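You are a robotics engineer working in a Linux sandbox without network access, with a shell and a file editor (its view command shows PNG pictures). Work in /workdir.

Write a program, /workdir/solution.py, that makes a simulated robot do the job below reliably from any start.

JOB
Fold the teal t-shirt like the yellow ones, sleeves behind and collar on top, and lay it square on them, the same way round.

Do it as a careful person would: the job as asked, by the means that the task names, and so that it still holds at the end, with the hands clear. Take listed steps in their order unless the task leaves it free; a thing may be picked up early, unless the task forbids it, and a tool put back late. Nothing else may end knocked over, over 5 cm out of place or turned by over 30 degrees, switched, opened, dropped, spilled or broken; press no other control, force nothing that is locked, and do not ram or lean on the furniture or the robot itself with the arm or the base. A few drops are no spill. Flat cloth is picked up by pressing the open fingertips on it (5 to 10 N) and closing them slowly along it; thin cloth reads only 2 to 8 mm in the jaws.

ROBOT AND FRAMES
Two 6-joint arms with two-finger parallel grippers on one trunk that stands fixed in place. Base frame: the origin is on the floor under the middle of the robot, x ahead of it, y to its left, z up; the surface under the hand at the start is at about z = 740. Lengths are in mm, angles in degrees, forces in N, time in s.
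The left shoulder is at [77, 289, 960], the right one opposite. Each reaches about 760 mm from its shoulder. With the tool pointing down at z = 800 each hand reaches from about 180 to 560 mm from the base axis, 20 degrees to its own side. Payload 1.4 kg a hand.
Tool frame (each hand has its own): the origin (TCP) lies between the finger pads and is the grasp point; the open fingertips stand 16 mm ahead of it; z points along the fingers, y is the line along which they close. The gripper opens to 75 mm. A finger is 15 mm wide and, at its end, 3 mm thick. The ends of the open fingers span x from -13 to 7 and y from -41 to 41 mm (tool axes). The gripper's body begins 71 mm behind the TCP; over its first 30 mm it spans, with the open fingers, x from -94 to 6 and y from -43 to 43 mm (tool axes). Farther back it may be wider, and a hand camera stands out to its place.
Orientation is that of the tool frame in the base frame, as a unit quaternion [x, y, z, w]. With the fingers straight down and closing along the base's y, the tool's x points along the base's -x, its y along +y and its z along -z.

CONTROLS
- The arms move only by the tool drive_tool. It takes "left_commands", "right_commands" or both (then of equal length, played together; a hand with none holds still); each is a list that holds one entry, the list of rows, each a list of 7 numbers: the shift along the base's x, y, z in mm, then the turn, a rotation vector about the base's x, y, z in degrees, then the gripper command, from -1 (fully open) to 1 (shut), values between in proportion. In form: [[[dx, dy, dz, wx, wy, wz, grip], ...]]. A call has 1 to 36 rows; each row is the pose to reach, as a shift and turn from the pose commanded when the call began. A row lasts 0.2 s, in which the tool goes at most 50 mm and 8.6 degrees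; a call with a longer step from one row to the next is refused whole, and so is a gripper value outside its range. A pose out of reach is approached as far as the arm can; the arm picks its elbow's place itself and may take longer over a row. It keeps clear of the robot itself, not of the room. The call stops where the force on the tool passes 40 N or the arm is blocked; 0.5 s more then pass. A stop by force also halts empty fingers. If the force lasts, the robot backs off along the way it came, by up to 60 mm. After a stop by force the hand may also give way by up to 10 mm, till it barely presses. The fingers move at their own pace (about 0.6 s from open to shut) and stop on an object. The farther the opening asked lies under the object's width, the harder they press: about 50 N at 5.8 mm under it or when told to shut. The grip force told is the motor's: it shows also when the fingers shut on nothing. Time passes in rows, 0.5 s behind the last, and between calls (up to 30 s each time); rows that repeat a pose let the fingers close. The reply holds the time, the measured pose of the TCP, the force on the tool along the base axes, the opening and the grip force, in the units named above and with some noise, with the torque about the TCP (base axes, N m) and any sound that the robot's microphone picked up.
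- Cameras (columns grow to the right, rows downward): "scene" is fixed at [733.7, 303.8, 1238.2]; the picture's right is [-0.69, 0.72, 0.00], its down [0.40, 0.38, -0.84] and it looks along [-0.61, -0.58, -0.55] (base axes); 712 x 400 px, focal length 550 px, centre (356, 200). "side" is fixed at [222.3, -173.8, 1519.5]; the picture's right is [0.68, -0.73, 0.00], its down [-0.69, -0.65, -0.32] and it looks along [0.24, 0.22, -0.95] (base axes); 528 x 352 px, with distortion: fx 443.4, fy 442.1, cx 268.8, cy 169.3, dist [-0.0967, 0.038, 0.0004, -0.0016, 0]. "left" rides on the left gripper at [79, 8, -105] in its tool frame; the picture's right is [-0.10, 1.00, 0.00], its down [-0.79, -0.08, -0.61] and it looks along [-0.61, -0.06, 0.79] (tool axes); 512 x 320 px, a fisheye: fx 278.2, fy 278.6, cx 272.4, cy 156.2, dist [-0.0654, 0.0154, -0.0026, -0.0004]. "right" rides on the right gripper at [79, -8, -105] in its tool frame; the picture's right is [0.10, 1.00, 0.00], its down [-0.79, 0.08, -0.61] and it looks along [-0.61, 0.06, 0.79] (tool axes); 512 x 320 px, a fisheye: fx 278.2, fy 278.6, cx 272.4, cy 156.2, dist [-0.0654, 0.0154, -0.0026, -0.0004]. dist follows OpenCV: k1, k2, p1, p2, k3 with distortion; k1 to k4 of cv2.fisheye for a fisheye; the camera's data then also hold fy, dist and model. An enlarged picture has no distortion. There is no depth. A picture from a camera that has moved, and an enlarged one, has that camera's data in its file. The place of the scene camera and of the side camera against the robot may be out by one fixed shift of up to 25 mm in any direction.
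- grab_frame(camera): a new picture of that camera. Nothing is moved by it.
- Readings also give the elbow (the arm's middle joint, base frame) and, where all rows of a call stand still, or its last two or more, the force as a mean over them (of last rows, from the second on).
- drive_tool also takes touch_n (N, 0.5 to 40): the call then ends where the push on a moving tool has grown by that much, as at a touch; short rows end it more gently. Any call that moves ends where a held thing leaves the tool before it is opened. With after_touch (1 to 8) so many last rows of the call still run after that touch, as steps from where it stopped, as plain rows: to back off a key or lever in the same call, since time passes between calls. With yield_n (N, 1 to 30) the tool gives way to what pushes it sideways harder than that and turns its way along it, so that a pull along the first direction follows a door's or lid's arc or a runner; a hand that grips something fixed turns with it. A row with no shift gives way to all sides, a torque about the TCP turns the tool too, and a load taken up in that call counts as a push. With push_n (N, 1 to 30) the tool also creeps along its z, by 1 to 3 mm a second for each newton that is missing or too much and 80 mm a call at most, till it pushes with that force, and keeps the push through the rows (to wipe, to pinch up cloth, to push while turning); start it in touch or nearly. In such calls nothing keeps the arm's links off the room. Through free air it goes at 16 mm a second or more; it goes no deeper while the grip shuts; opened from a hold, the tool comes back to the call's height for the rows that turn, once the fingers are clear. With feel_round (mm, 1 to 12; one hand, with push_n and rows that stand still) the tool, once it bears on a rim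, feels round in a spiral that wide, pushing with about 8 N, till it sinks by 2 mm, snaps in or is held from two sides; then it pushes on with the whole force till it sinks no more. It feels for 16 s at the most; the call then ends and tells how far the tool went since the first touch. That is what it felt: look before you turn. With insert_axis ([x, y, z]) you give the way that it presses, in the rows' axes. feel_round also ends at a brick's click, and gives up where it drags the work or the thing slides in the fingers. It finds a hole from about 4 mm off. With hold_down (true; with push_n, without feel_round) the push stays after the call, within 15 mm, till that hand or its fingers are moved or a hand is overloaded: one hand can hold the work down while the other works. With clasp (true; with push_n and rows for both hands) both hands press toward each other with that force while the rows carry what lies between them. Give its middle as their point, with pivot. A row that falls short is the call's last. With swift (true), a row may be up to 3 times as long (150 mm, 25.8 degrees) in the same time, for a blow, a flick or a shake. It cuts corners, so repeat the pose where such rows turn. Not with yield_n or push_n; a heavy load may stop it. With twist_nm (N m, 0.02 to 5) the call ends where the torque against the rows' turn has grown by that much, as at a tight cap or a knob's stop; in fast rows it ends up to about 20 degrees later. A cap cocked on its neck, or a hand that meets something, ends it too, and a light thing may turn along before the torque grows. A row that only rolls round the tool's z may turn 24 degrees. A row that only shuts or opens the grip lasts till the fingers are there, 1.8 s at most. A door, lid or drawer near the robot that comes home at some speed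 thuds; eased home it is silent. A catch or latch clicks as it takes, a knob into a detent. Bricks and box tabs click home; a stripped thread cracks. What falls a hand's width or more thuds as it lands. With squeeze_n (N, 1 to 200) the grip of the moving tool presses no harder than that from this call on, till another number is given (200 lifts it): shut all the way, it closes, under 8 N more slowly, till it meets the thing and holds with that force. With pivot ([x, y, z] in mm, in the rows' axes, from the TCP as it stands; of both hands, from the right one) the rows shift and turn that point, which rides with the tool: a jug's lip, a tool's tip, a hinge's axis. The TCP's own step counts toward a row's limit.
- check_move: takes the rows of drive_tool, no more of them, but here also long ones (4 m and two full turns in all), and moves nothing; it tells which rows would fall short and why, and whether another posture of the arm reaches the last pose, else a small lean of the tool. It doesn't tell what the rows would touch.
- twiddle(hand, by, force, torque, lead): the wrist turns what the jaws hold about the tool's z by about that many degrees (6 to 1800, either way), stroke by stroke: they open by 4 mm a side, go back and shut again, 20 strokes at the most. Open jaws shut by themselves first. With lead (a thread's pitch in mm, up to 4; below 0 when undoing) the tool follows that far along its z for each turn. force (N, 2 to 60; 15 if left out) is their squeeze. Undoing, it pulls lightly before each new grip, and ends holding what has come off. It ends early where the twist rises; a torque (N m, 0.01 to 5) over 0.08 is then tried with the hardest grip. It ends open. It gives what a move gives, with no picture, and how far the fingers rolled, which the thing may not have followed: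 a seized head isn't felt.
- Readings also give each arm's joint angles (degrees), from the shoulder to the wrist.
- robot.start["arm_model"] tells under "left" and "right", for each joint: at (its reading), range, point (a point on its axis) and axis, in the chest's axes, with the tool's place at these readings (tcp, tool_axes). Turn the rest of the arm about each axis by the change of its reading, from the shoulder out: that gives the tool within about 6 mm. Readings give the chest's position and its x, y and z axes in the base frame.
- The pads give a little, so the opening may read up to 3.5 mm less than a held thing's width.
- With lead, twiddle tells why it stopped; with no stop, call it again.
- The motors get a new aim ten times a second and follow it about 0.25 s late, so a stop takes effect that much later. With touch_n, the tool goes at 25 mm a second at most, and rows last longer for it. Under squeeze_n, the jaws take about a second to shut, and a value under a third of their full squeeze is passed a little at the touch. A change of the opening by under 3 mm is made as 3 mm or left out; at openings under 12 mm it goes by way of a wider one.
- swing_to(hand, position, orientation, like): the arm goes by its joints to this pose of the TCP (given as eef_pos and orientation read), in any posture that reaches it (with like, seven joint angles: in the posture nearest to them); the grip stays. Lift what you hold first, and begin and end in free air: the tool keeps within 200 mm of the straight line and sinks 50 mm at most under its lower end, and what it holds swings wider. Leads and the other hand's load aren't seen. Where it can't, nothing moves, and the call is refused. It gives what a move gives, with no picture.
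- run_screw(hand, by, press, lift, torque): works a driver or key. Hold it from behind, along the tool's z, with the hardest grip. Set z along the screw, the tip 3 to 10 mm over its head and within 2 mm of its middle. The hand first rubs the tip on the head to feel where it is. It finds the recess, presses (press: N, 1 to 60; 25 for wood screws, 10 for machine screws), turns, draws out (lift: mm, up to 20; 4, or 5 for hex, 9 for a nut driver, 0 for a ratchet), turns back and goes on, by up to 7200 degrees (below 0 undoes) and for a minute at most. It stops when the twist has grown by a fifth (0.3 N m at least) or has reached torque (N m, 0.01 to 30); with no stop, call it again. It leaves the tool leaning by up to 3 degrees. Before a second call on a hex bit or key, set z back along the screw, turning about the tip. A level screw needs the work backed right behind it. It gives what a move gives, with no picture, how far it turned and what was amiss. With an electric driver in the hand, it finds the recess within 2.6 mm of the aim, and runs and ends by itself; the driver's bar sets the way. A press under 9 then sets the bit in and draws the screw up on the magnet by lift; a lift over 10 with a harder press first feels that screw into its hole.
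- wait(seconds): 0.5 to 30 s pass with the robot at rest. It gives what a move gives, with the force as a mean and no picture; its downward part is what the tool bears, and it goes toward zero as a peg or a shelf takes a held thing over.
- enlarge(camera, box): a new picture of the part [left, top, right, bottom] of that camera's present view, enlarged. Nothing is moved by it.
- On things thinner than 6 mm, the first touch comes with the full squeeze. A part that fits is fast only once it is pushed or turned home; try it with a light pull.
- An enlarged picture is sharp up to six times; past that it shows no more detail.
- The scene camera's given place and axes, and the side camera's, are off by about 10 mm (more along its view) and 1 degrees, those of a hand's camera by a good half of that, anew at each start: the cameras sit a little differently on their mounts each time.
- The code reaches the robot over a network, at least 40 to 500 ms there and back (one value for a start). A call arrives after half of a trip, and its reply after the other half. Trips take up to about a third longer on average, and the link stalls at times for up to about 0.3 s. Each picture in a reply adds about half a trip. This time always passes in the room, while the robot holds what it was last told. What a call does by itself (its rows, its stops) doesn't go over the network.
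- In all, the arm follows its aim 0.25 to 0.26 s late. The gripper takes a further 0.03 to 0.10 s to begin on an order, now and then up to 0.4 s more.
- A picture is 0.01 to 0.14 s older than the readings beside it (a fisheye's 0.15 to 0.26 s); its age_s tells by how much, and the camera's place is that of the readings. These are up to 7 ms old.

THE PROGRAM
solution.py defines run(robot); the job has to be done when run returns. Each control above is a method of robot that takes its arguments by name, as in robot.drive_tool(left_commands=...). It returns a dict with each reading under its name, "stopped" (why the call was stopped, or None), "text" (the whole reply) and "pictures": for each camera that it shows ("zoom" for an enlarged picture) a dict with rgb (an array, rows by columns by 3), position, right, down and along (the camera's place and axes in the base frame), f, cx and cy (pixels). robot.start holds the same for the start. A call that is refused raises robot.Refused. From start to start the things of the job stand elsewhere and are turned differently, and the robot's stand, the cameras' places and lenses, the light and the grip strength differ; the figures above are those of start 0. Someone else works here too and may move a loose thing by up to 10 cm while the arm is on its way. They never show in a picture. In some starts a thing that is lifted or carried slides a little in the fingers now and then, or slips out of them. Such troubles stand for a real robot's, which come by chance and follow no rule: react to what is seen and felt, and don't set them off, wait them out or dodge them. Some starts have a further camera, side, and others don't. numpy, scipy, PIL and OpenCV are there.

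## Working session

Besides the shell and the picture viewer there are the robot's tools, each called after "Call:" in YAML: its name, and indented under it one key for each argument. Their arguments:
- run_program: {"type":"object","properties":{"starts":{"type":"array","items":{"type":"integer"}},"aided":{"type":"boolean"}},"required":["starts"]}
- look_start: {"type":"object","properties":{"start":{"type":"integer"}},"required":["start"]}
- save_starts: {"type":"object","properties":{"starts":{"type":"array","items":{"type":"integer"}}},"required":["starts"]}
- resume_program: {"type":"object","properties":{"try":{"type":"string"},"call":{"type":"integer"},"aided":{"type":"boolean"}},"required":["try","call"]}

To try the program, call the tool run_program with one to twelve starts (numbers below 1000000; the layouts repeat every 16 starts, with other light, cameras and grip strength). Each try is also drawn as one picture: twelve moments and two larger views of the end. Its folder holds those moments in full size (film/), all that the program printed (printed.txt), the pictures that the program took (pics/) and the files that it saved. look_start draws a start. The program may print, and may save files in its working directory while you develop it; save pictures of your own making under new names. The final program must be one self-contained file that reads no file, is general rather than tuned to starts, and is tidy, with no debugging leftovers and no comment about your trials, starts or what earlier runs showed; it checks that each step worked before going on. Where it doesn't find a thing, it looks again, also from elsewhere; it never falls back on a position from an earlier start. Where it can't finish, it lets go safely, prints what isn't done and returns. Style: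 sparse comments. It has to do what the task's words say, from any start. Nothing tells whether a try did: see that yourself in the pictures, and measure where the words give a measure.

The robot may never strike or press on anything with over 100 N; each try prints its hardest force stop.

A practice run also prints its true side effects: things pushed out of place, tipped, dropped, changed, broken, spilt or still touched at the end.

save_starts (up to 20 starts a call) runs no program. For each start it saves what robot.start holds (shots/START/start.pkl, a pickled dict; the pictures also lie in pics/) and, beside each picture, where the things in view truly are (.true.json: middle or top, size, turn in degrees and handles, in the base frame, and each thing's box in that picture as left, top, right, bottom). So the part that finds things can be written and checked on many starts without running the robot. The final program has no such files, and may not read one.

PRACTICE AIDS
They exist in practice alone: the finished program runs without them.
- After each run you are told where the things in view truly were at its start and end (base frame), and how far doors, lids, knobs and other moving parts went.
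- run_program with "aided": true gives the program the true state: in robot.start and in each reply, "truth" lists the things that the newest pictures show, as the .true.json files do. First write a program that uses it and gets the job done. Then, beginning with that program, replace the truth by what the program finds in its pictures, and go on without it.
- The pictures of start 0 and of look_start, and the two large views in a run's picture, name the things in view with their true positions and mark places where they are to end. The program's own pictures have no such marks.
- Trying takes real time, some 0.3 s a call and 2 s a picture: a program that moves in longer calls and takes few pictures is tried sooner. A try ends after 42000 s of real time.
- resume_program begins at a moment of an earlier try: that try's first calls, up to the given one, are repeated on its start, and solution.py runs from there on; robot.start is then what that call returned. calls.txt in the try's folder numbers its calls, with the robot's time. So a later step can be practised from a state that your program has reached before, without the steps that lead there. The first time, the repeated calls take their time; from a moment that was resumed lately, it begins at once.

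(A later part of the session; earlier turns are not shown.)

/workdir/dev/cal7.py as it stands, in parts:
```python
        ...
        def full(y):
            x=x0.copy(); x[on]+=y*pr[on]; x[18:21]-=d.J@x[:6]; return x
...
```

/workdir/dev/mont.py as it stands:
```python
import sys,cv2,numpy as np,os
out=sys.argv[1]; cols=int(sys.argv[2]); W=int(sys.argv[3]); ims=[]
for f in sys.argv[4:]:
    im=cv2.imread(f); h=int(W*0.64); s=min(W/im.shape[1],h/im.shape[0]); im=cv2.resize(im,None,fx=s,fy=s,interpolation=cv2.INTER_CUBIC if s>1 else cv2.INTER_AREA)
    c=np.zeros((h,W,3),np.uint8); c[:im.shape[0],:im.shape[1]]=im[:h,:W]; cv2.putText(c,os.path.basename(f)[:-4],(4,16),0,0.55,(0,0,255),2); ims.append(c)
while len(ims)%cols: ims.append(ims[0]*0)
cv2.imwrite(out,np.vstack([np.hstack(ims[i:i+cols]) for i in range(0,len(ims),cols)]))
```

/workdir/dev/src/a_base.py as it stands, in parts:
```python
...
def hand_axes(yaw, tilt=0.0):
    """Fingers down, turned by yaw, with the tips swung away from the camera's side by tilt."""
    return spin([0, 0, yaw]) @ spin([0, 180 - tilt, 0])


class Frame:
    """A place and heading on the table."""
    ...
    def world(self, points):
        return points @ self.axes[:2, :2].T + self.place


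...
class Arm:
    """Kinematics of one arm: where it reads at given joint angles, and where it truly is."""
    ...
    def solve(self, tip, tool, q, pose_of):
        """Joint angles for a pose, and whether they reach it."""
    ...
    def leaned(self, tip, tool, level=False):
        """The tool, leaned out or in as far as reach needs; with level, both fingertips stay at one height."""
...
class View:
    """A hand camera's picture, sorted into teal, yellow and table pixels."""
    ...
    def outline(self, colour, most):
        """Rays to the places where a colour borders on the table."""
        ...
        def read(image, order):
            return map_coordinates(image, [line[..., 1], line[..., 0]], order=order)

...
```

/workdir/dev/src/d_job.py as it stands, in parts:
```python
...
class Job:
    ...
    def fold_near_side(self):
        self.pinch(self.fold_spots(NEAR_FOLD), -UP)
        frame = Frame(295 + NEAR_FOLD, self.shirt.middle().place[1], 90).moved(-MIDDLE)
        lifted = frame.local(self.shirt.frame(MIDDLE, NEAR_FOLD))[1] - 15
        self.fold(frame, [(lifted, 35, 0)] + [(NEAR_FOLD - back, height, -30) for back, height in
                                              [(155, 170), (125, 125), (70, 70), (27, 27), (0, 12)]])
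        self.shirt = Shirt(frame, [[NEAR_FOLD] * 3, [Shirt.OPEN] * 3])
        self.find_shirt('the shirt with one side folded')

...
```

View /workdir/runs/010_start10/film.png

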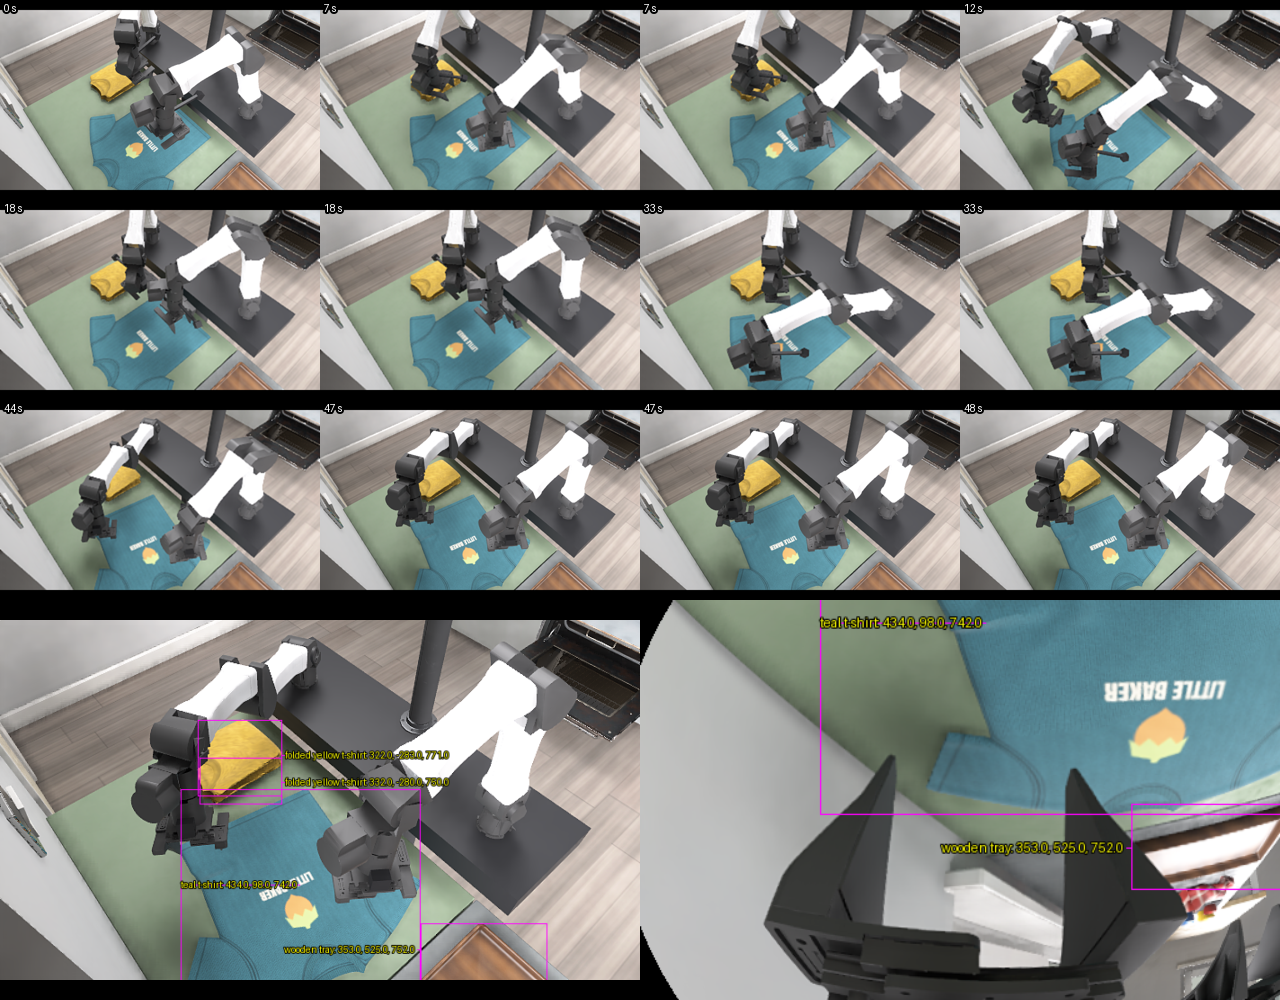

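View /workdir/runs/010_start0/film.png

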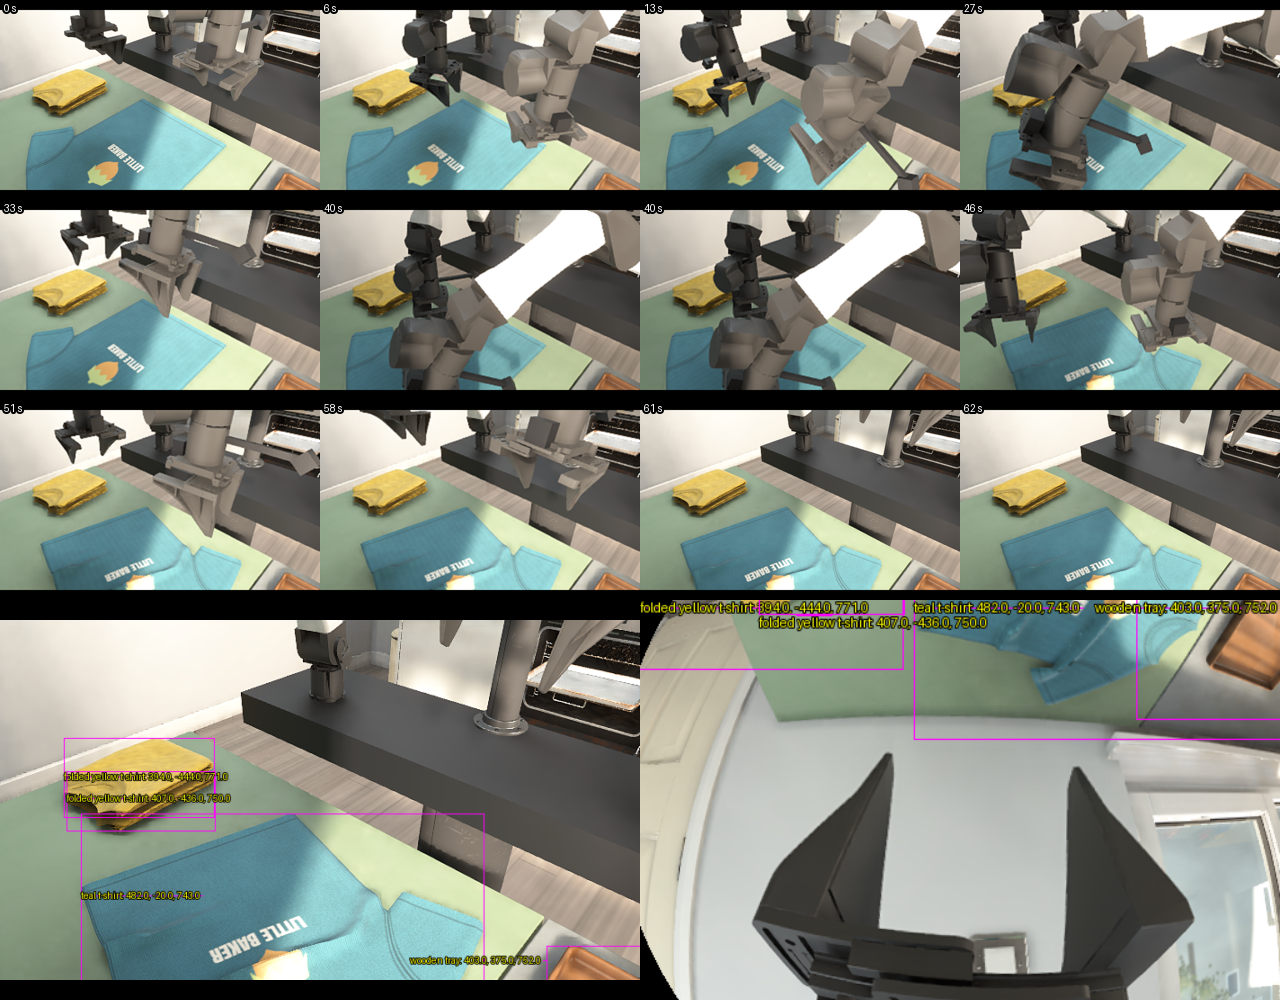

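```bash
cd /workdir/runs; for i in 0 1 2 3 4 5 6 7 8 10; do echo "== $i"; grep -E -A1 "press<slide|FOUND the open" 010_start$i/log.txt | grep -v "^--" | head -12 | sed -E 's/real=[0-9]+//; s/edges=\[\[300, 300, 300\], \[300, 300, 300\]\]//; s/pile \(.*//' | cut -c1-200; done; ls 010_start10/pics | tr '\n' ' '
```

```text
== 0
[28] press<slide rows=7 t=39.5  | l [584, 48, 745] e=[1, 0, 8] F=[-2, 0, 3] w=74.9 | r [349, -181, 744] e=[-3, 0, 7] F=[-2, 0, 9] w=74.9  
[29] slide<bring_shirt rows=28 t=46.0  | l [353, 68, 825] e=[6, -8, 3] F=[0, 1, -1] w=74.9 | r [591, -146, 827] e=[8, 1, 5] F=[1, 1, 0] w=74.9  
== 1
[24] press<slide rows=6 t=38.7  | l [579, 100, 748] e=[-1, 1, 11] F=[-1, 0, 8] w=75.0 | r [345, -129, 745] e=[-4, 1, 8] F=[-2, -2, 9] w=74.8  
[25] slide<bring_shirt rows=28 t=45.4  | l [356, 122, 824] e=[10, -4, 2] F=[0, 1, -2] w=75.0 | r [590, -96, 823] e=[7, 1, 1] F=[0, -1, -1] w=75.0  
   FOUND the open shirt shirt hem=[ 459. -211.] yaw=87.2 mid=[470.  17.] 87.2  match=0.93
      TRUTH {"centre":[466,24,742],"top_z":749,"own_corners":[[292,-197,742],[624,-205,742],[723,121,742],[221,146,741]],"lies_open":1,"neck":[476,222,742]} 
[52] press<slide rows=6 t=97.5  | l [353, 123, 749] e=[-1, -3, 9] F=[0, 2, 8] w=74.8 | r [436, -133, 747] e=[1, 0, 7] F=[-2, 0, 6] w=74.8  
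[53] slide<bring_shirt rows=28 t=103.8  | l [565, 169, 759] e=[-6, -2, -66] F=[11, -4, -2] w=74.8 | r [310, 105, 753] e=[1, 0, -72] F=[-2, -4, -2] w=74.8  
== 2
[22] press<slide rows=6 t=31.8  | l [635, 198, 750] e=[4, -3, 13] F=[0, -1, 4] w=75.0 | r [400, -29, 746] e=[-1, 0, 9] F=[-3, -3, 7] w=74.9  
[23] slide<bring_shirt rows=28 t=38.6  | l [364, 228, 823] e=[2, 0, 1] F=[-1, 1, -3] w=75.0 | r [602, 7, 824] e=[4, 3, 2] F=[6, 3, -2] w=75.0  
   FOUND the open shirt shirt hem=[ 475. -106.] yaw=87.9 mid=[483. 123.] 87.9  match=0.70
      TRUTH {"centre":[479,129,743],"top_z":758,"own_corners":[[306,-89,742],[638,-98,742],[733,233,742],[231,237,737]],"lies_open":1,"neck":[482,323,742]} 
[50] press<slide rows=6 t=85.3  | l [358, 232, 749] e=[-1, -3, 9] F=[-2, 2, 10] w=74.2 | r [438, -22, 748] e=[1, 2, 8] F=[1, 2, 4] w=74.9  
[51] slide<bring_shirt rows=29 t=91.2  | l [593, 171, 750] e=[7, -1, -75] F=[0, 0, 2] w=74.5 | r [328, 96, 751] e=[4, -8, -74] F=[-7, -10, 4] w=75.0  
== 3
[22] press<slide rows=6 t=29.9  | l [581, 98, 745] e=[0, -2, 8] F=[8, -3, 7] w=74.9 | r [348, -133, 745] e=[-2, -2, 8] F=[-2, -2, 10] w=74.9  
[23] slide<bring_shirt rows=28 t=36.3  | l [357, 122, 824] e=[10, -4, 2] F=[0, 1, -2] w=74.9 | r [597, -94, 834] e=[13, 3, 12] F=[-3, -2, 1] w=74.9  
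   FOUND the open shirt shirt hem=[ 446. -214.] yaw=84.9 mid=[466.  15.] 84.9  match=0.88
      TRUTH {"centre":[463,21,742],"top_z":753,"own_corners":[[280,-193,742],[612,-211,742],[723,106,742],[222,153,741]],"lies_open":1,"neck":[481,219,742]} 
[50] press<slide rows=6 t=81.2  | l [358, 119, 748] e=[-2, -2, 8] F=[-2, 2, 8] w=74.9 | r [440, -138, 747] e=[2, 0, 7] F=[0, 0, 6] w=74.9  
[51] slide<bring_shirt rows=28 t=87.4  | l [570, 167, 788] e=[-1, -4, -37] F=[2, -1, -1] w=74.9 | r [309, 104, 766] e=[0, -1, -59] F=[1, -1, -2] w=74.9  
== 4
[24] press<slide rows=6 t=41.0  | l [522, 104, 744] e=[-8, 3, 7] F=[10, -4, 7] w=74.9 | r [297, -130, 745] e=[-4, 0, 8] F=[-2, -3, 10] w=74.9  
[25] slide<bring_shirt rows=28 t=47.7  | l [356, 124, 821] e=[9, -3, -1] F=[0, 1, -2] w=74.9 | r [589, -94, 820] e=[5, 2, -2] F=[0, 0, -2] w=74.9  
   FOUND the open shirt shirt hem=[ 461. -201.] yaw=86.9 mid=[473.  28.] 86.9  match=0.96
      TRUTH {"centre":[468,34,742],"top_z":748,"own_corners":[[290,-186,742],[623,-200,742],[725,129,742],[223,158,742]],"lies_open":1,"neck":[479,233,742]} 
[52] press<slide rows=6 t=100.6  | l [349, 134, 750] e=[-2, -5, 10] F=[-3, 3, 11] w=74.6 | r [434, -120, 747] e=[2, -1, 7] F=[1, 2, 6] w=74.9  
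[53] slide<bring_shirt rows=28 t=107.3  | l [567, 170, 794] e=[-4, -1, -31] F=[11, -4, 0] w=74.9 | r [310, 106, 770] e=[1, 1, -55] F=[4, 3, -4] w=74.9  the left forearm leant on something, up to 5 N
== 5
[22] press<slide rows=6 t=32.6  | l [631, 198, 746] e=[1, -2, 9] F=[-1, 0, 4] w=74.9 | r [402, -31, 745] e=[1, 0, 8] F=[0, -1, 6] w=74.9  
[23] slide<bring_shirt rows=28 t=39.1  | l [370, 225, 822] e=[9, 0, 0] F=[-1, 1, -3] w=74.9 | r [603, 5, 828] e=[5, 2, 6] F=[0, 0, -2] w=74.9  
   FOUND the open shirt shirt hem=[ 420. -117.] yaw=78.7 mid=[465. 107.] 78.7  match=0.76
      TRUTH {"centre":[464,116,743],"top_z":761,"own_corners":[[251,-61,742],[574,-142,742],[733,179,742],[239,253,741]],"lies_open":1,"neck":[499,309,742]} 
[30] press<slide rows=7 t=52.2  | l [372, 236, 744] e=[-2, -2, 7] F=[-3, 0, 9] w=74.9 | r [554, -35, 748] e=[-1, -2, 11] F=[-9, -5, 5] w=74.9  
[31] slide<bring_shirt rows=9 t=54.8  | l [375, 225, 825] e=[11, -4, 3] F=[0, 2, -2] w=74.9 | r [597, 0, 819] e=[2, 1, -3] F=[1, 1, -2] w=74.9  
   FOUND the open shirt shirt hem=[ 457. -115.] yaw=84.9 mid=[477. 113.] 84.9  match=0.74
      TRUTH {"centre":[474,120,743],"top_z":759,"own_corners":[[287,-87,742],[616,-119,742],[733,212,742],[236,232,740]],"lies_open":1,"neck":[488,318,742]} 
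[70] press<slide rows=6 t=111.8  | l [360, 226, 748] e=[-2, -2, 8] F=[-2, 1, 9] w=74.9 | r [430, -33, 747] e=[-1, 0, 7] F=[-4, -3, 5] w=74.9  
[71] slide<bring_shirt rows=28 t=118.1  | l [589, 173, 791] e=[3, 1, -34] F=[11, -2, 0] w=74.9 | r [325, 106, 769] e=[1, 2, -56] F=[2, 2, -3] w=74.9  
== 6
[24] press<slide rows=6 t=31.9  | l [581, 100, 745] e=[0, 0, 8] F=[-6, 2, 4] w=75.0 | r [348, -128, 745] e=[-2, 2, 8] F=[-1, -1, 8] w=74.9  
[25] slide<bring_shirt rows=28 t=38.3  | l [356, 122, 823] e=[10, -5, 1] F=[-1, 1, -3] w=75.0 | r [590, -95, 822] e=[6, 1, 0] F=[-2, -1, -3] w=75.0  
   FOUND the open shirt shirt hem=[ 460. -210.] yaw=84.3 mid=[483.  18.] 84.3  match=0.85
      TRUTH {"centre":[477,26,742],"top_z":753,"own_corners":[[295,-190,742],[627,-210,742],[738,110,742],[237,164,742]],"lies_open":1,"neck":[497,225,742]} 
[52] press<slide rows=6 t=82.2  | l [348, 121, 747] e=[-1, -3, 7] F=[-1, 0, 9] w=74.9 | r [433, -135, 746] e=[1, -1, 6] F=[-2, 0, 5] w=74.6  
[53] slide<bring_shirt rows=28 t=88.2  | l [570, 175, 757] e=[-1, 3, -68] F=[9, -2, -2] w=75.0 | r [312, 103, 750] e=[4, -1, -75] F=[-6, -9, 1] w=74.6  the left forearm leant on something, up to 6 N
== 7
[22] press<slide rows=6 t=36.7  | l [530, 200, 745] e=[1, -2, 8] F=[0, 0, 5] w=75.0 | r [295, -25, 747] e=[-3, 3, 10] F=[-1, -1, 9] w=75.0  
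[23] slide<bring_shirt rows=28 t=43.6  | l [352, 230, 826] e=[5, 2, 4] F=[0, 1, -2] w=75.0 | r [585, 4, 823] e=[1, -1, 1] F=[0, 0, -2] w=75.0  
   FOUND the open shirt shirt hem=[ 457. -106.] yaw=88.0 mid=[466. 123.] 88.0  match=0.74
      TRUTH {"centre":[463,129,742],"top_z":755,"own_corners":[[292,-94,742],[623,-95,742],[719,233,742],[216,244,742]],"lies_open":1,"neck":[469,327,742]} 
[62] press<slide rows=6 t=108.4  | l [352, 237, 749] e=[-1, -5, 9] F=[-2, 1, 11] w=74.8 | r [424, -19, 749] e=[-1, 1, 9] F=[-2, -1, 5] w=74.8  
[63] slide<bring_shirt rows=28 t=114.6  | l [571, 173, 760] e=[0, 1, -65] F=[13, -4, -1] w=75.0 | r [310, 105, 757] e=[1, 1, -68] F=[0, -1, -2] w=74.8  
== 8
[28] press<slide rows=7 t=44.9  | l [632, 150, 747] e=[0, -1, 10] F=[-1, 0, 4] w=75.0 | r [400, -78, 746] e=[-2, 1, 9] F=[-1, 0, 6] w=75.0  
[29] slide<bring_shirt rows=28 t=51.7  | l [366, 176, 826] e=[4, -1, 4] F=[-1, 2, -3] w=75.0 | r [604, -42, 830] e=[6, 4, 8] F=[7, 3, -1] w=75.0  
   FOUND the open shirt shirt hem=[ 451. -153.] yaw=76.2 mid=[506.  69.] 76.2  match=0.70
      TRUTH {"centre":[502,80,743],"top_z":764,"own_corners":[[303,-116,742],[633,-157,742],[765,118,742],[278,245,742]],"lies_open":1,"neck":[545,269,742]} 
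[36] press<slide rows=7 t=65.8  | l [418, 203, 742] e=[-2, 0, 5] F=[-2, 0, 7] w=75.0 | r [592, -72, 750] e=[3, 2, 13] F=[0, 0, 5] w=75.0  
[37] slide<bring_shirt rows=7 t=68.1  | l [375, 176, 823] e=[11, -4, 1] F=[0, 1, -1] w=75.0 | r [602, -47, 824] e=[7, 2, 2] F=[1, 0, -2] w=75.0  
   FOUND the open shirt shirt hem=[ 495. -154.] yaw=91.3 mid=[489.  74.] 91.3  match=0.80
      TRUTH {"centre":[483,83,743],"top_z":759,"own_corners":[[335,-156,742],[664,-124,742],[729,195,742],[228,188,733]],"lies_open":1,"neck":[475,279,742]} 
[64] press<slide rows=6 t=115.8  | l [340, 184, 747] e=[-1, -3, 7] F=[-1, 2, 10] w=74.8 | r [427, -71, 747] e=[-1, -1, 7] F=[-2, 0, 6] w=75.0  
[65] slide<bring_shirt rows=28 t=122.4  | l [592, 167, 823] e=[6, -4, -2] F=[-1, 0, -2] w=75.0 | r [328, 112, 825] e=[5, 7, 0] F=[1, -1, -1] w=75.0  
== 10
[22] press<slide rows=6 t=36.6  | l [532, 199, 744] e=[3, -2, 7] F=[3, -2, 5] w=75.0 | r [300, -31, 743] e=[-1, -1, 6] F=[-2, -2, 7] w=74.9  
[23] slide<bring_shirt rows=28 t=43.8  | l [350, 230, 824] e=[3, 3, 2] F=[-1, 0, 0] w=75.0 | r [568, -6, 795] e=[-16, -10, -27] F=[-4, -3, -3] w=75.0 stopped in row 28 (right hand): the arm was blocke
000_left.json 000_left.png 000_right.json 000_right.png 000_scene.json 000_scene.png 000_side.json 000_side.png 002_left.json 002_left.png 003_right.json 003_right.png 006_left.json 006_left.png 007_right.json 007_right.png 010_left.json 010_left.png 011_right.json 011_right.png 013_left.json 013_left.png 014_right.json 014_right.png 017_left.json 017_left.png 018_right.json 018_right.png 020_left.json 020_left.png 021_right.json 021_right.png 024_left.json 024_left.png 025_right.json 025_right.png 030_scene.json 030_scene.png 031_right.json 031_right.png 
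```

```bash
cd /workdir/runs/010_start10; python3 /workdir/dev/mont.py /tmp/m.png 2 700 pics/000_scene.png pics/000_side.png pics/009_left.png pics/010_right.png pics/02[5-7]*.png 2>&1 | tail -1; ls pics/02[5-7]*
```

```text
AttributeError: 'NoneType' object has no attribute 'shape'
pics/025_right.json
pics/025_right.png
```

```bash
cd /workdir/runs/010_start10; python3 /workdir/dev/mont.py /tmp/m.png 2 700 pics/000_scene.png pics/000_side.png pics/010_left.png pics/011_right.png pics/030_scene.png pics/031_right.png 2>&1 | tail -1; cat pics/030_scene.json | tr -d ' \n'; echo; cat pics/031_right.json | tr -d ' \n'
```

```text
{"position":[695.3,505.0,1687.7],"right":[-0.7501,0.6613,0.0],"down":[0.5244,0.5948,-0.6093],"along":[-0.4029,-0.457,-0.7929],"f":549.5,"cx":356.0,"cy":200.0,"age_s":0.047}
{"position":[483.6,-95.8,965.6],"right":[-0.8423,0.5139,-0.1626],"down":[0.0746,0.4101,0.909],"along":[0.5338,0.7534,-0.3837],"f":278.2,"cx":272.4,"cy":156.2,"fy":278.6,"dist":[-0.0654,0.0154,-0.0026,-0.0004],"model":"fisheye","age_s":0.231}
```

View /tmp/m.png

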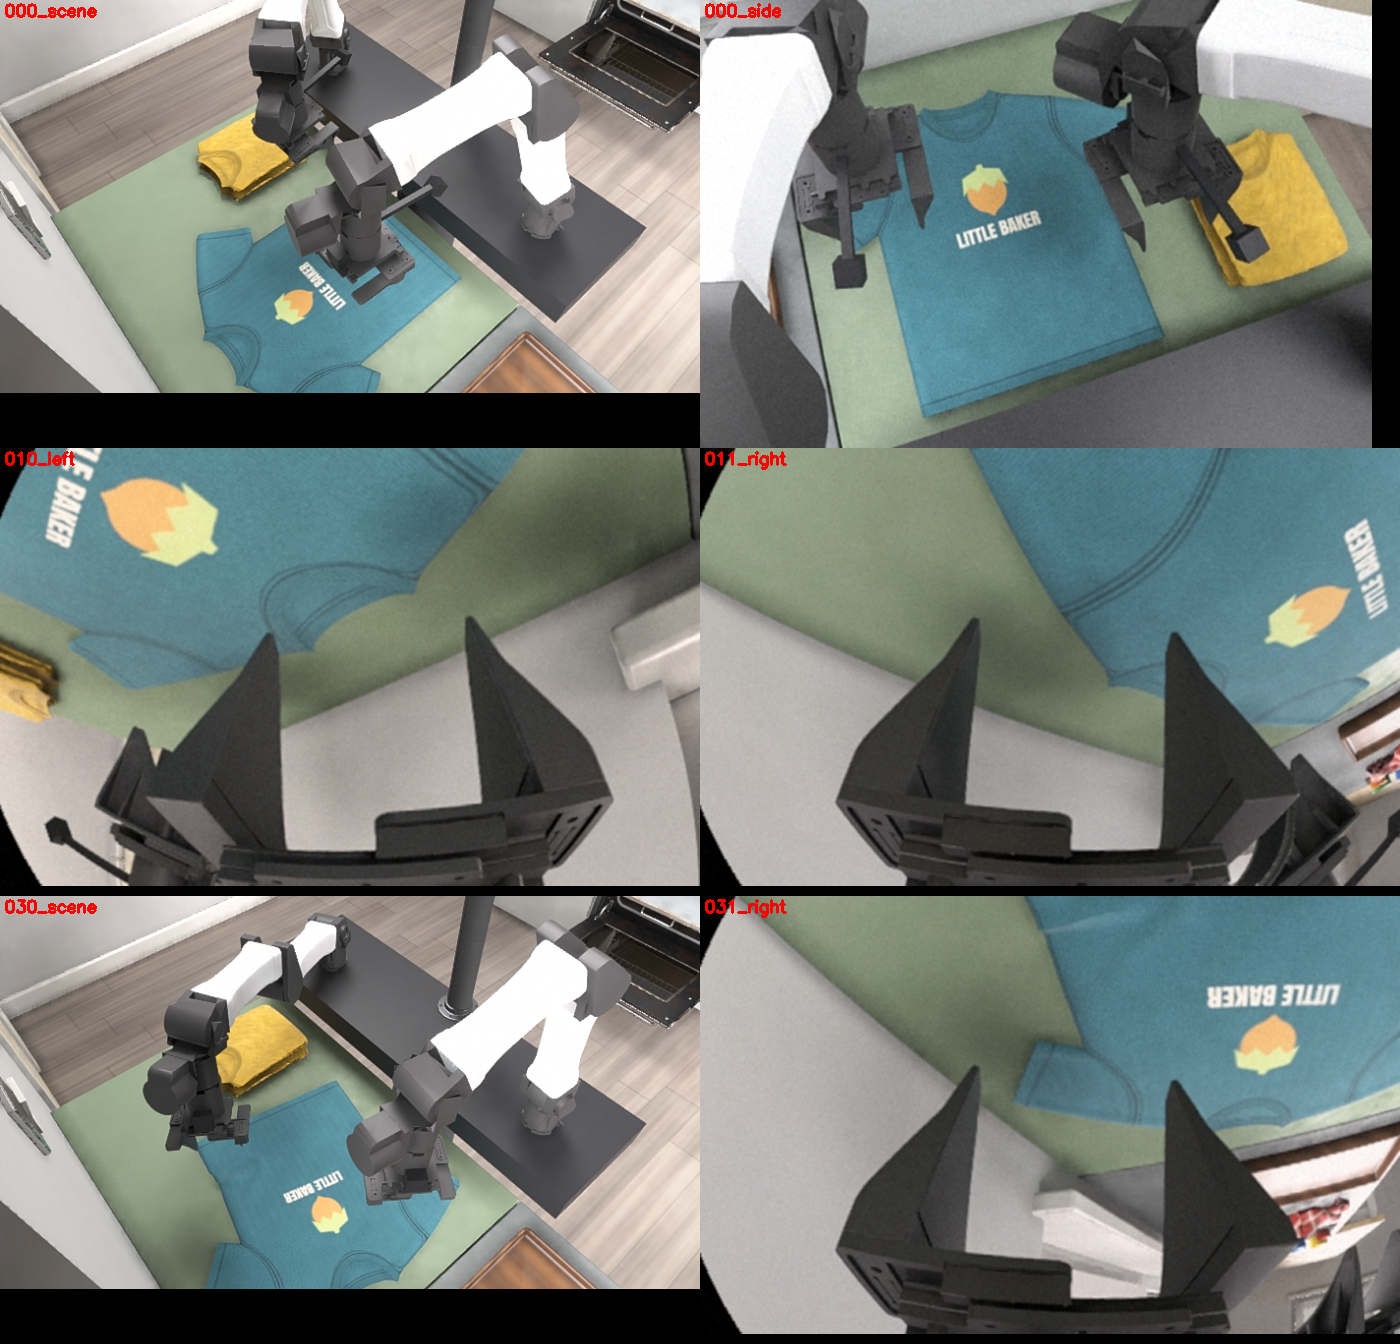

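```bash
cd /workdir/dev; cat t_util.py | head -60; cat > ana.py <<'E'
"""Load a try's views.pkl with the present code."""
import sys,pickle,glob,importlib.util,numpy as np,cv2
def code():
    src=''.join(open(f'/workdir/dev/src/{n}.py').read() for n in('a_base','b_find','c_move','d_job'))
    import types; m=types.ModuleType('m'); exec(compile(src,'m','exec'),m.__dict__); return m
m=code()
def load(run):
    d=pickle.load(open(f'/workdir/runs/{run}/views.pkl','rb')); model,chest,faults,V=d[:4]
    arms={h:m.Arm(model[h],np.array(chest)) for h in m.HANDS}
    for h in arms: arms[h].fault=faults[h]
    views={}
    for n,h,q,p in V:
        p=dict(p); p['rgb']=cv2.imdecode(p['rgb'],1); views[n]=m.View(p,arms[h],q); views[n].hand=h
    return arms,views
def pixels(v,P):
    c=(P-v.at)@v.axes; r=np.linalg.norm(c[:,:2],axis=1)+1e-9; a=np.arctan2(r,c[:,2])
    px=c[:,:2]/r[:,None]*np.interp(a,v.angles,v.radii)[:,None]*v.focal+v.centre; px[a>1.29]=-99; return px
def dense(poly,n=8):
    return np.vstack([np.linspace(a,b,n,endpoint=False) for a,b in zip(poly,np.roll(poly,-1,0))])
def overlay(v,polys=(),colours=('teal','yellow'),label=''):
    im=cv2.cvtColor(np.asarray(v.picture['rgb']),cv2.COLOR_RGB2BGR).copy()
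    for c in colours:
        r=v.outline(c,400)
        if len(r):
            for x,y in pixels(v,v.at+100*r@v.axes.T): cv2.circle(im,(int(round(x)),int(round(y))),1,(0,0,255),-1)
    for poly,z in polys:
        d=dense(poly); 
        for x,y in pixels(v,np.c_[d,np.full(len(d),z)]): cv2.circle(im,(int(round(x)),int(round(y))),1,(255,255,255),-1)
    cv2.putText(im,label,(4,16),0,0.55,(0,0,255),2); return im
def top(v,z,box,s=1.5):
    x0,x1,y0,y1=box; X,Y=np.meshgrid(np.arange(x1,x0,-1/s),np.arange(y1,y0,-1/s),indexing='ij')
    px=pixels(v,np.c_[X.ravel(),Y.ravel(),np.full(X.size,z)]).astype(np.float32).reshape(*X.shape,2)
    return cv2.remap(cv2.cvtColor(np.asarray(v.picture['rgb']),cv2.COLOR_RGB2BGR),px[...,0],px[...,1],cv2.INTER_LINEAR)
def draw(im,poly,box,s=1.5,col=(255,255,255)):
    cv2.polylines(im,[np.int32(np.round(np.c_[(box[3]-poly[:,1])*s,(box[1]-poly[:,0])*s]))],True,col,1); return im
def sheet(ims,cols,out='/tmp/m.png'):
    h=max(i.shape[0] for i in ims); w=max(i.shape[1] for i in ims)
    ims=[cv2.copyMakeBorder(i,0,h-i.shape[0]+2,0,w-i.shape[1]+2,cv2.BORDER_CONSTANT) for i in ims]
    while len(ims)%cols: ims.append(ims[0]*0)
    cv2.imwrite(out,np.vstack([np.hstack(ims[i:i+cols]) for i in range(0,len(ims),cols)]))
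E
cat > t_a.py <<'E'
from ana import *
ims=[]
for run,ns,fr in [('010_start9',(20,22,24),(359,-445,-1)),('010_start11',(20,),(359,-427,-5))]:
    arms,V=load(run); print(run,[a.fault.round(1).tolist() for a in arms.values()])
    for n in ns: ims.append(overlay(V[n],[(m.Frame(*fr).world(m.FOLDED),773)],label=f'{run} {n}'))
for run,ns,fr in [('010_start0',(20,21,26,27),(243,-65,0)),('010_start8',(20,21,26,27),(293,35,0))]:
    arms,V=load(run)
    for n in ns: ims.append(overlay(V[n],[(m.Frame(*fr).world(m.SHIRT),743)],label=f'{run} {n}')); print(n,V[n].q.round(1))
sheet(ims,3)
arms,V=load('010_start10'); a=arms['right']
for z in (745,795,825,887):
    tip=np.array([584,4,z]); t=a.leaned(tip,m.hand_axes(57),level=True); print(z,a.solve(tip,t,a.zero,a.actual)[0].round())
E
OMP_NUM_THREADS=1 python3 t_a.py
```

```text
import sys,time,pickle; sys.path.insert(0,'src')
from a_base import *
from cal2 import loadrec
np.set_printoptions(suppress=True,linewidth=200,precision=1)
def load(s):
    rec=loadrec(s); st=rec[0][1]; fl,F,S,P=pickle.load(open('/tmp/faults.pkl','rb'))[s]
    arms=[Arm(st['arm_model'][h],np.array([0,0,960.])) for h in HANDS]
    for a,f in zip(arms,fl): a.fault=f
    V=[[View(r['pictures'][h],a,np.array(r[h+'_joint angles'])[Arm.JOINTS]) for tag,r in rec if tag in('start',h)] for h,a in zip(HANDS,arms)]
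    return V,Frame(*F),[Frame(*P[i]) for i in(0,1)]
def pixels(v,pts):
    d=(pts-v.at)@v.axes; r=np.linalg.norm(d[...,:2],axis=-1)+1e-9
    return v.centre+v.focal*d[...,:2]*(np.interp(np.arctan2(r,d[...,2]),v.angles,v.radii,right=9)/r)[...,None]
def rect(v,F,h,u0,u1,v0,v1,k=2):
    U,W=np.meshgrid(np.arange(u0,u1,1/k),np.arange(v1,v0,-1/k)); P=np.concatenate([F.world(np.stack([U,W],-1)),np.full(U.shape+(1,),TABLE+h)],-1)
    px=pixels(v,P).astype(np.float32); return cv2.remap(np.asarray(v.picture['rgb']),px[...,0],px[...,1],cv2.INTER_CUBIC)
def draw(im,poly,u0,v1,k=2,col=(255,0,0),closed=True):
    cv2.polylines(im,[np.int32(np.c_[(poly[:,0]-u0)*k,(v1-poly[:,1])*k]*16)],closed,col,1,cv2.LINE_AA,4)
def sheet(ims,cols,f):
    ims=ims+[ims[0]*0]*(-len(ims)%cols); cv2.imwrite(f,np.vstack([np.hstack(ims[i:i+cols]) for i in range(0,len(ims),cols)])[...,::-1])
010_start9 [[-0.1, -0.0, 0.9, -1.7, -0.4, 1.2, 0.5, -0.4, 0.8, 0.5, 0.0, 0.1, 0.3, -3.8, 8.2], [0.3, -0.1, 0.8, 0.9, 1.6, -0.1, -0.5, 0.4, 1.0, 0.0, -0.2, 0.0, -5.7, -3.6, 0.7]]
010_start11 [[0.4, 0.9, 0.4, -3.0, 1.3, 0.8, -0.9, -0.6, -1.0, -0.3, -0.1, 0.0, -0.5, 2.8, -10.2], [-0.3, -0.2, 0.6, 0.4, -1.4, -1.7, 0.9, 0.6, 0.3, 0.4, -0.5, -0.4, -2.4, -7.4, 10.0]]
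20 [ 23.7  73.9  20.8  65.8  84.7 -10. ]
21 [ 15.2  23.5 108.9  50.   87.3  44.9]
26 [ 23.4  65.2  36.8  53.3  84.3 -10.3]
27 [ 15.1  23.7 108.8  49.7  87.1  45. ]
20 [ 14.2  72.1  21.5  59.7  82.8 -20.9]
21 [27.3 39.3 84.1 57.4 90.8 64. ]
26 [ 13.8  62.8  40.9  48.2  81.6 -21. ]
27 [27.6 40.  83.3 58.  90.4 63.9]
745 [ 32.  76.  31.  44.  84. -23.]
795 [ 31.  67.  38.  43.  82. -23.]
825 [ 31.  68.  30.  51.  82. -23.]
887 [ 30.  57.  38.  47.  80. -22.]
```

View /tmp/m.png

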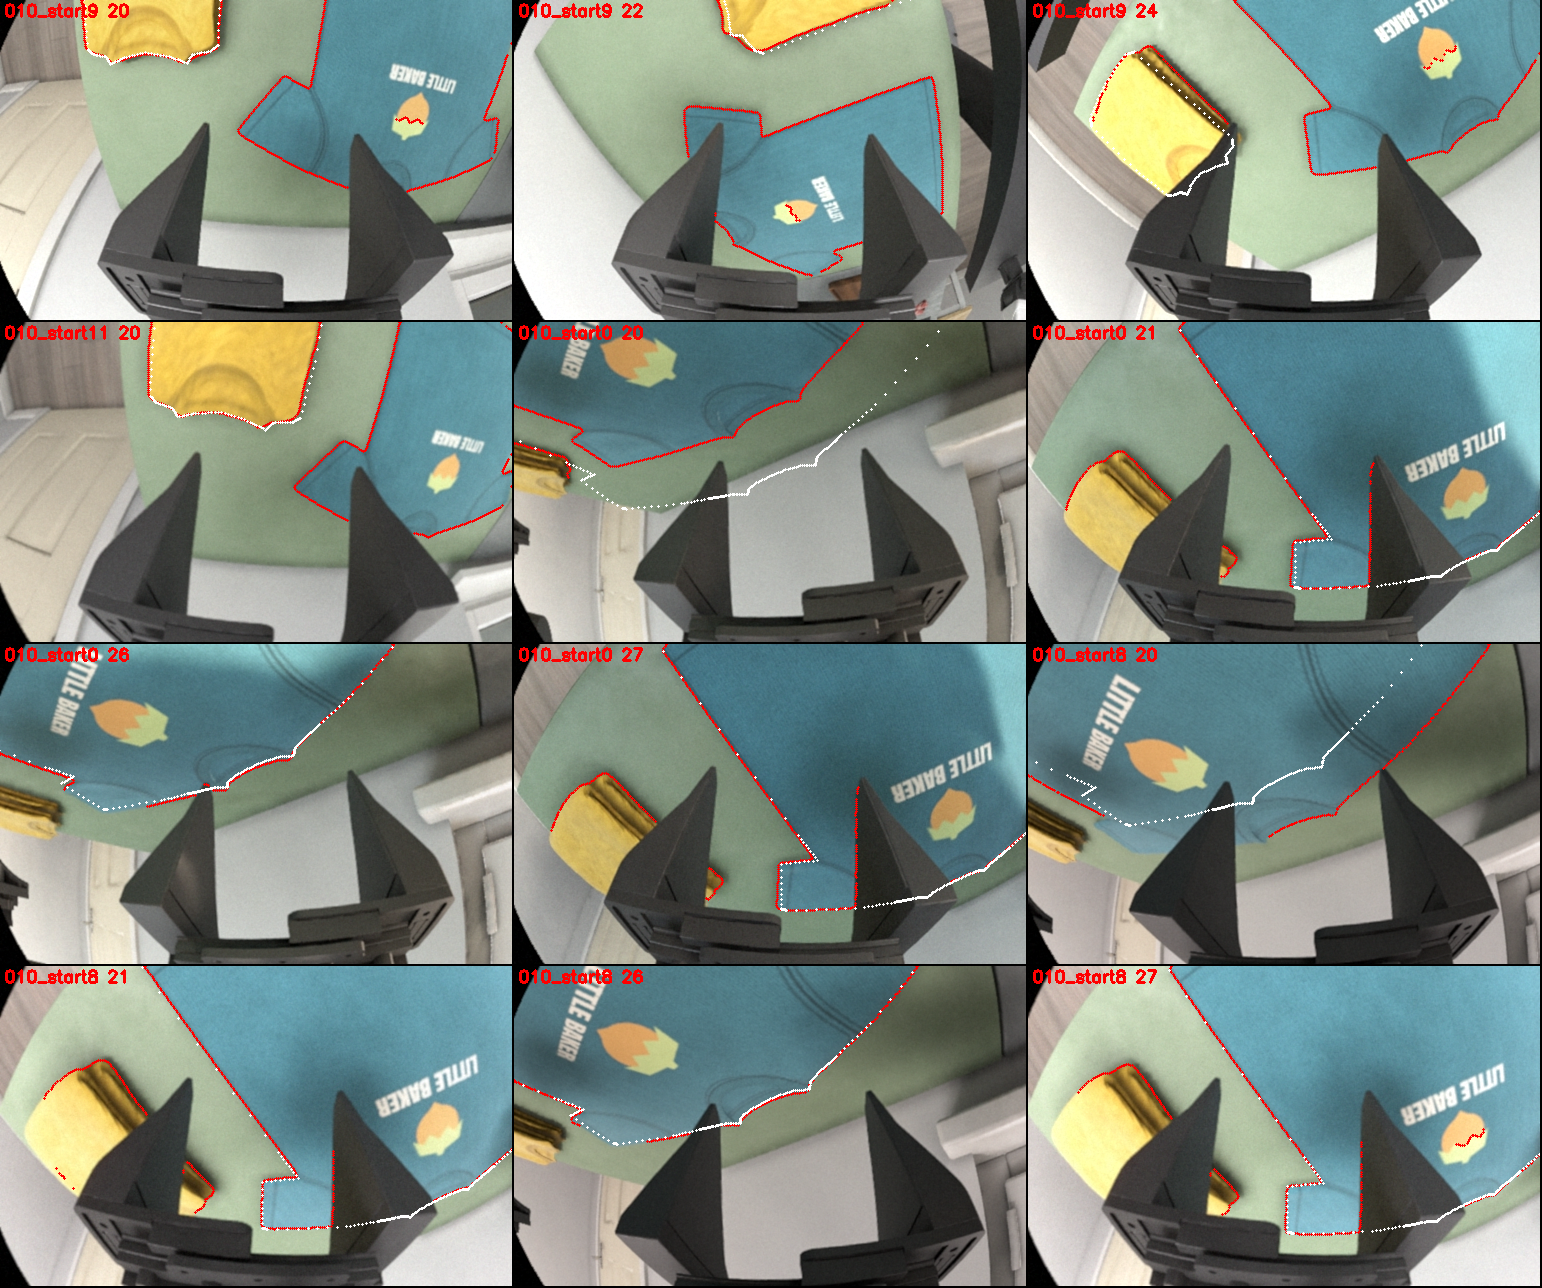

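```bash
cd /workdir/dev; cat > t_b.py <<'E'
from ana import *
import re
tag=sys.argv[1]; key=sys.argv[2]; ims=[]
for s in sys.argv[3:]:
    run=f'{tag}_start{s}'; L=open(f'/workdir/runs/{run}/log.txt').read().split('\n')
    k=[i for i,l in enumerate(L) if 'FOUND' in l and key in l]
    if not k: continue
    i=k[-1]; n=int(re.match(r'\[(\d+)\]',L[i-1]).group(1)); x,y,yaw=map(float,re.search(r'mid=\[\s*(\S+)\s+(\S+?)\s*\] (\S+)',L[i]).groups())
    arms,V=load(run); print(s,L[0],L[i][L[i].index('mid'):])
    wide=300 if 'one side' in key or 'open' in key else 140
    box=(x-wide,x+wide,y-270,y+270) if yaw>45 else (x-270,x+270,y-wide,y+wide); S=0.95 if wide<200 else 0.7
    a,b=[top(V[n+j],748,box,S) for j in(1,2)]; w=a.shape[1]//2
    im=np.hstack([a[:,:w],b[:,w:]]); F=m.Frame(x,y,yaw)
    draw(im,F.world(np.array([[-229,-92],[229,-92],[229,92],[-229,92.]])),box,S); cv2.putText(im,s,(4,16),0,0.6,(0,0,255),2); ims.append(im)
sheet(ims,max(1,1600//ims[0].shape[1]))
E
OMP_NUM_THREADS=1 python3 t_b.py 010 "both sides" 1 2 3 4 5 6 7 8
```

```text
1 layout 1 {'CARRY': 130.0, 'NEAR_FOLD': 88.0, 'FAR_FOLD': 92.0} mid=[392.  17.] 91.2 edges=[[92, 104, 103], [90, 89, 83]] match=0.96
2 layout 2 {'CARRY': 115.0, 'NEAR_FOLD': 88.0, 'FAR_FOLD': 92.0} mid=[395. 126.] 90.7 edges=[[86, 85, 84], [95, 96, 101]] match=0.96
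3 layout 3 {'CARRY': 100.0, 'NEAR_FOLD': 88.0, 'FAR_FOLD': 92.0} mid=[396.  11.] 90.7 edges=[[90, 92, 86], [89, 91, 95]] match=0.91
4 layout 4 {'CARRY': 150.0, 'NEAR_FOLD': 84.0, 'FAR_FOLD': 88.0} mid=[388.  30.] 91.4 edges=[[82, 85, 80], [87, 83, 82]] match=0.86
5 layout 5 {'CARRY': 130.0, 'NEAR_FOLD': 84.0, 'FAR_FOLD': 88.0} mid=[394. 118.] 88.6 edges=[[76, 79, 77], [89, 83, 91]] match=0.95
6 layout 6 {'CARRY': 115.0, 'NEAR_FOLD': 84.0, 'FAR_FOLD': 88.0} mid=[388.  15.] 91.9 edges=[[81, 81, 74], [96, 83, 86]] match=0.86
7 layout 7 {'CARRY': 100.0, 'NEAR_FOLD': 84.0, 'FAR_FOLD': 88.0} mid=[387. 131.] 89.5 edges=[[77, 80, 80], [85, 85, 93]] match=0.91
8 layout 8 {'CARRY': 150.0, 'NEAR_FOLD': 80.0, 'FAR_FOLD': 84.0} mid=[381.  78.] 92.5 edges=[[85, 84, 73], [84, 85, 84]] match=0.92
```

View /tmp/m.png

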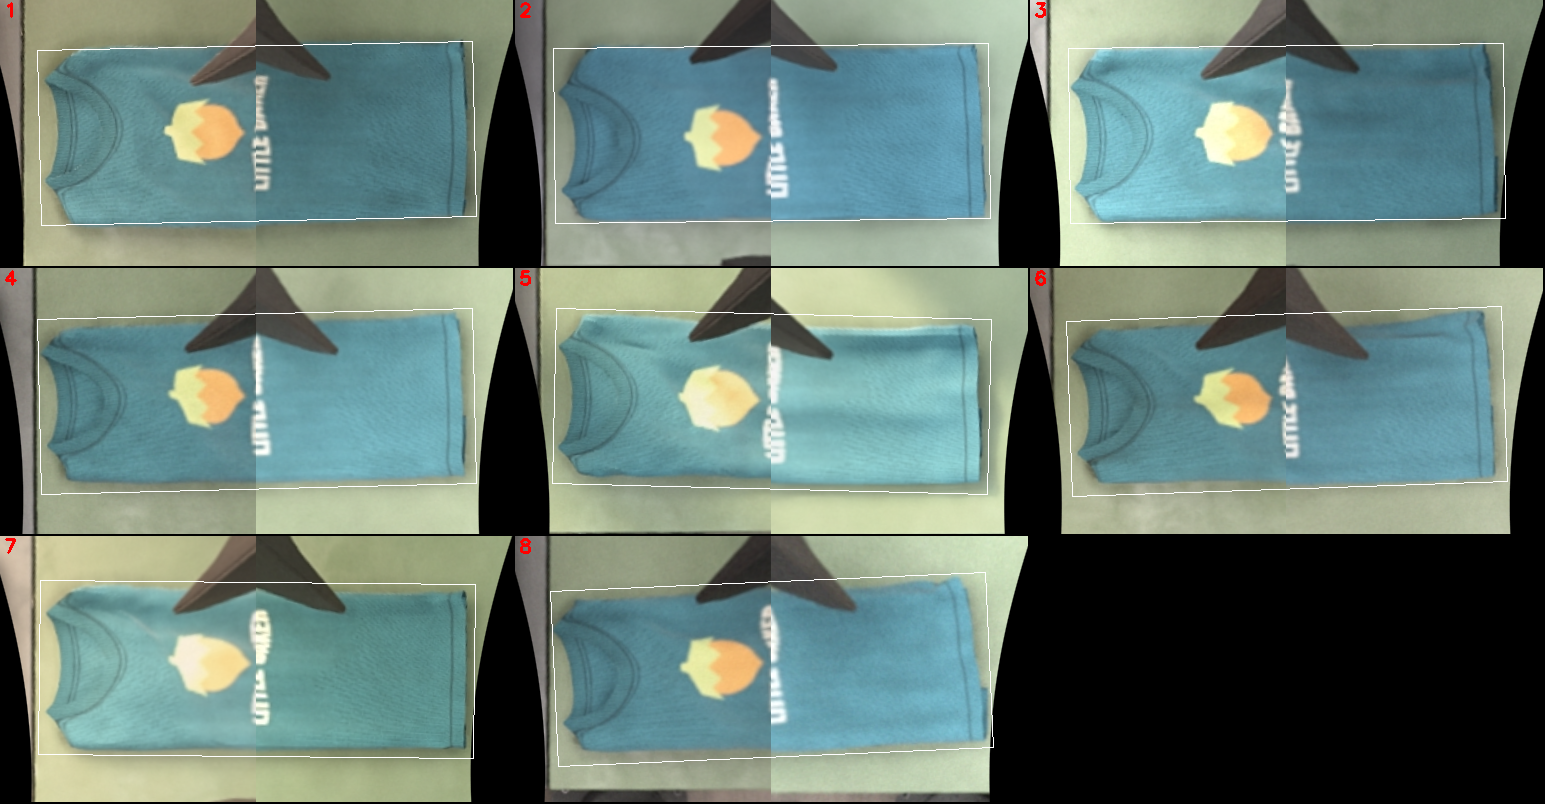

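```bash
cd /workdir/dev; cat > t_c.py <<'E'
from ana import *
arms,V=load('010_start8'); ims=[]
F=m.Frame(360,-112,28); box=(200,520,-270,50)
R=np.array([[-114.5,-94.5],[114.5,-94.5],[114.5,94.5],[-114.5,94.5]])
for n in (103,104,108): ims.append(draw(top(V[n],795,box,1.6),F.world(R),box,1.6))
F=m.Frame(483,137,0); box=(230,730,-20,300)
for n in (90,91): ims.append(top(V[n],750,box,1.0))
ims.append(overlay(V[103]))
sheet(ims,3)
E
OMP_NUM_THREADS=1 python3 t_c.py; ls /workdir/runs/010_start8/pics/*scene.png; python3 mont.py /tmp/m2.png 2 800 $(ls /workdir/runs/010_start8/pics/*scene.png | tail -4)
```

```text
/workdir/runs/010_start8/pics/000_scene.png
/workdir/runs/010_start8/pics/121_scene.png
/workdir/runs/010_start8/pics/123_scene.png
/workdir/runs/010_start8/pics/128_scene.png
/workdir/runs/010_start8/pics/146_scene.png
```

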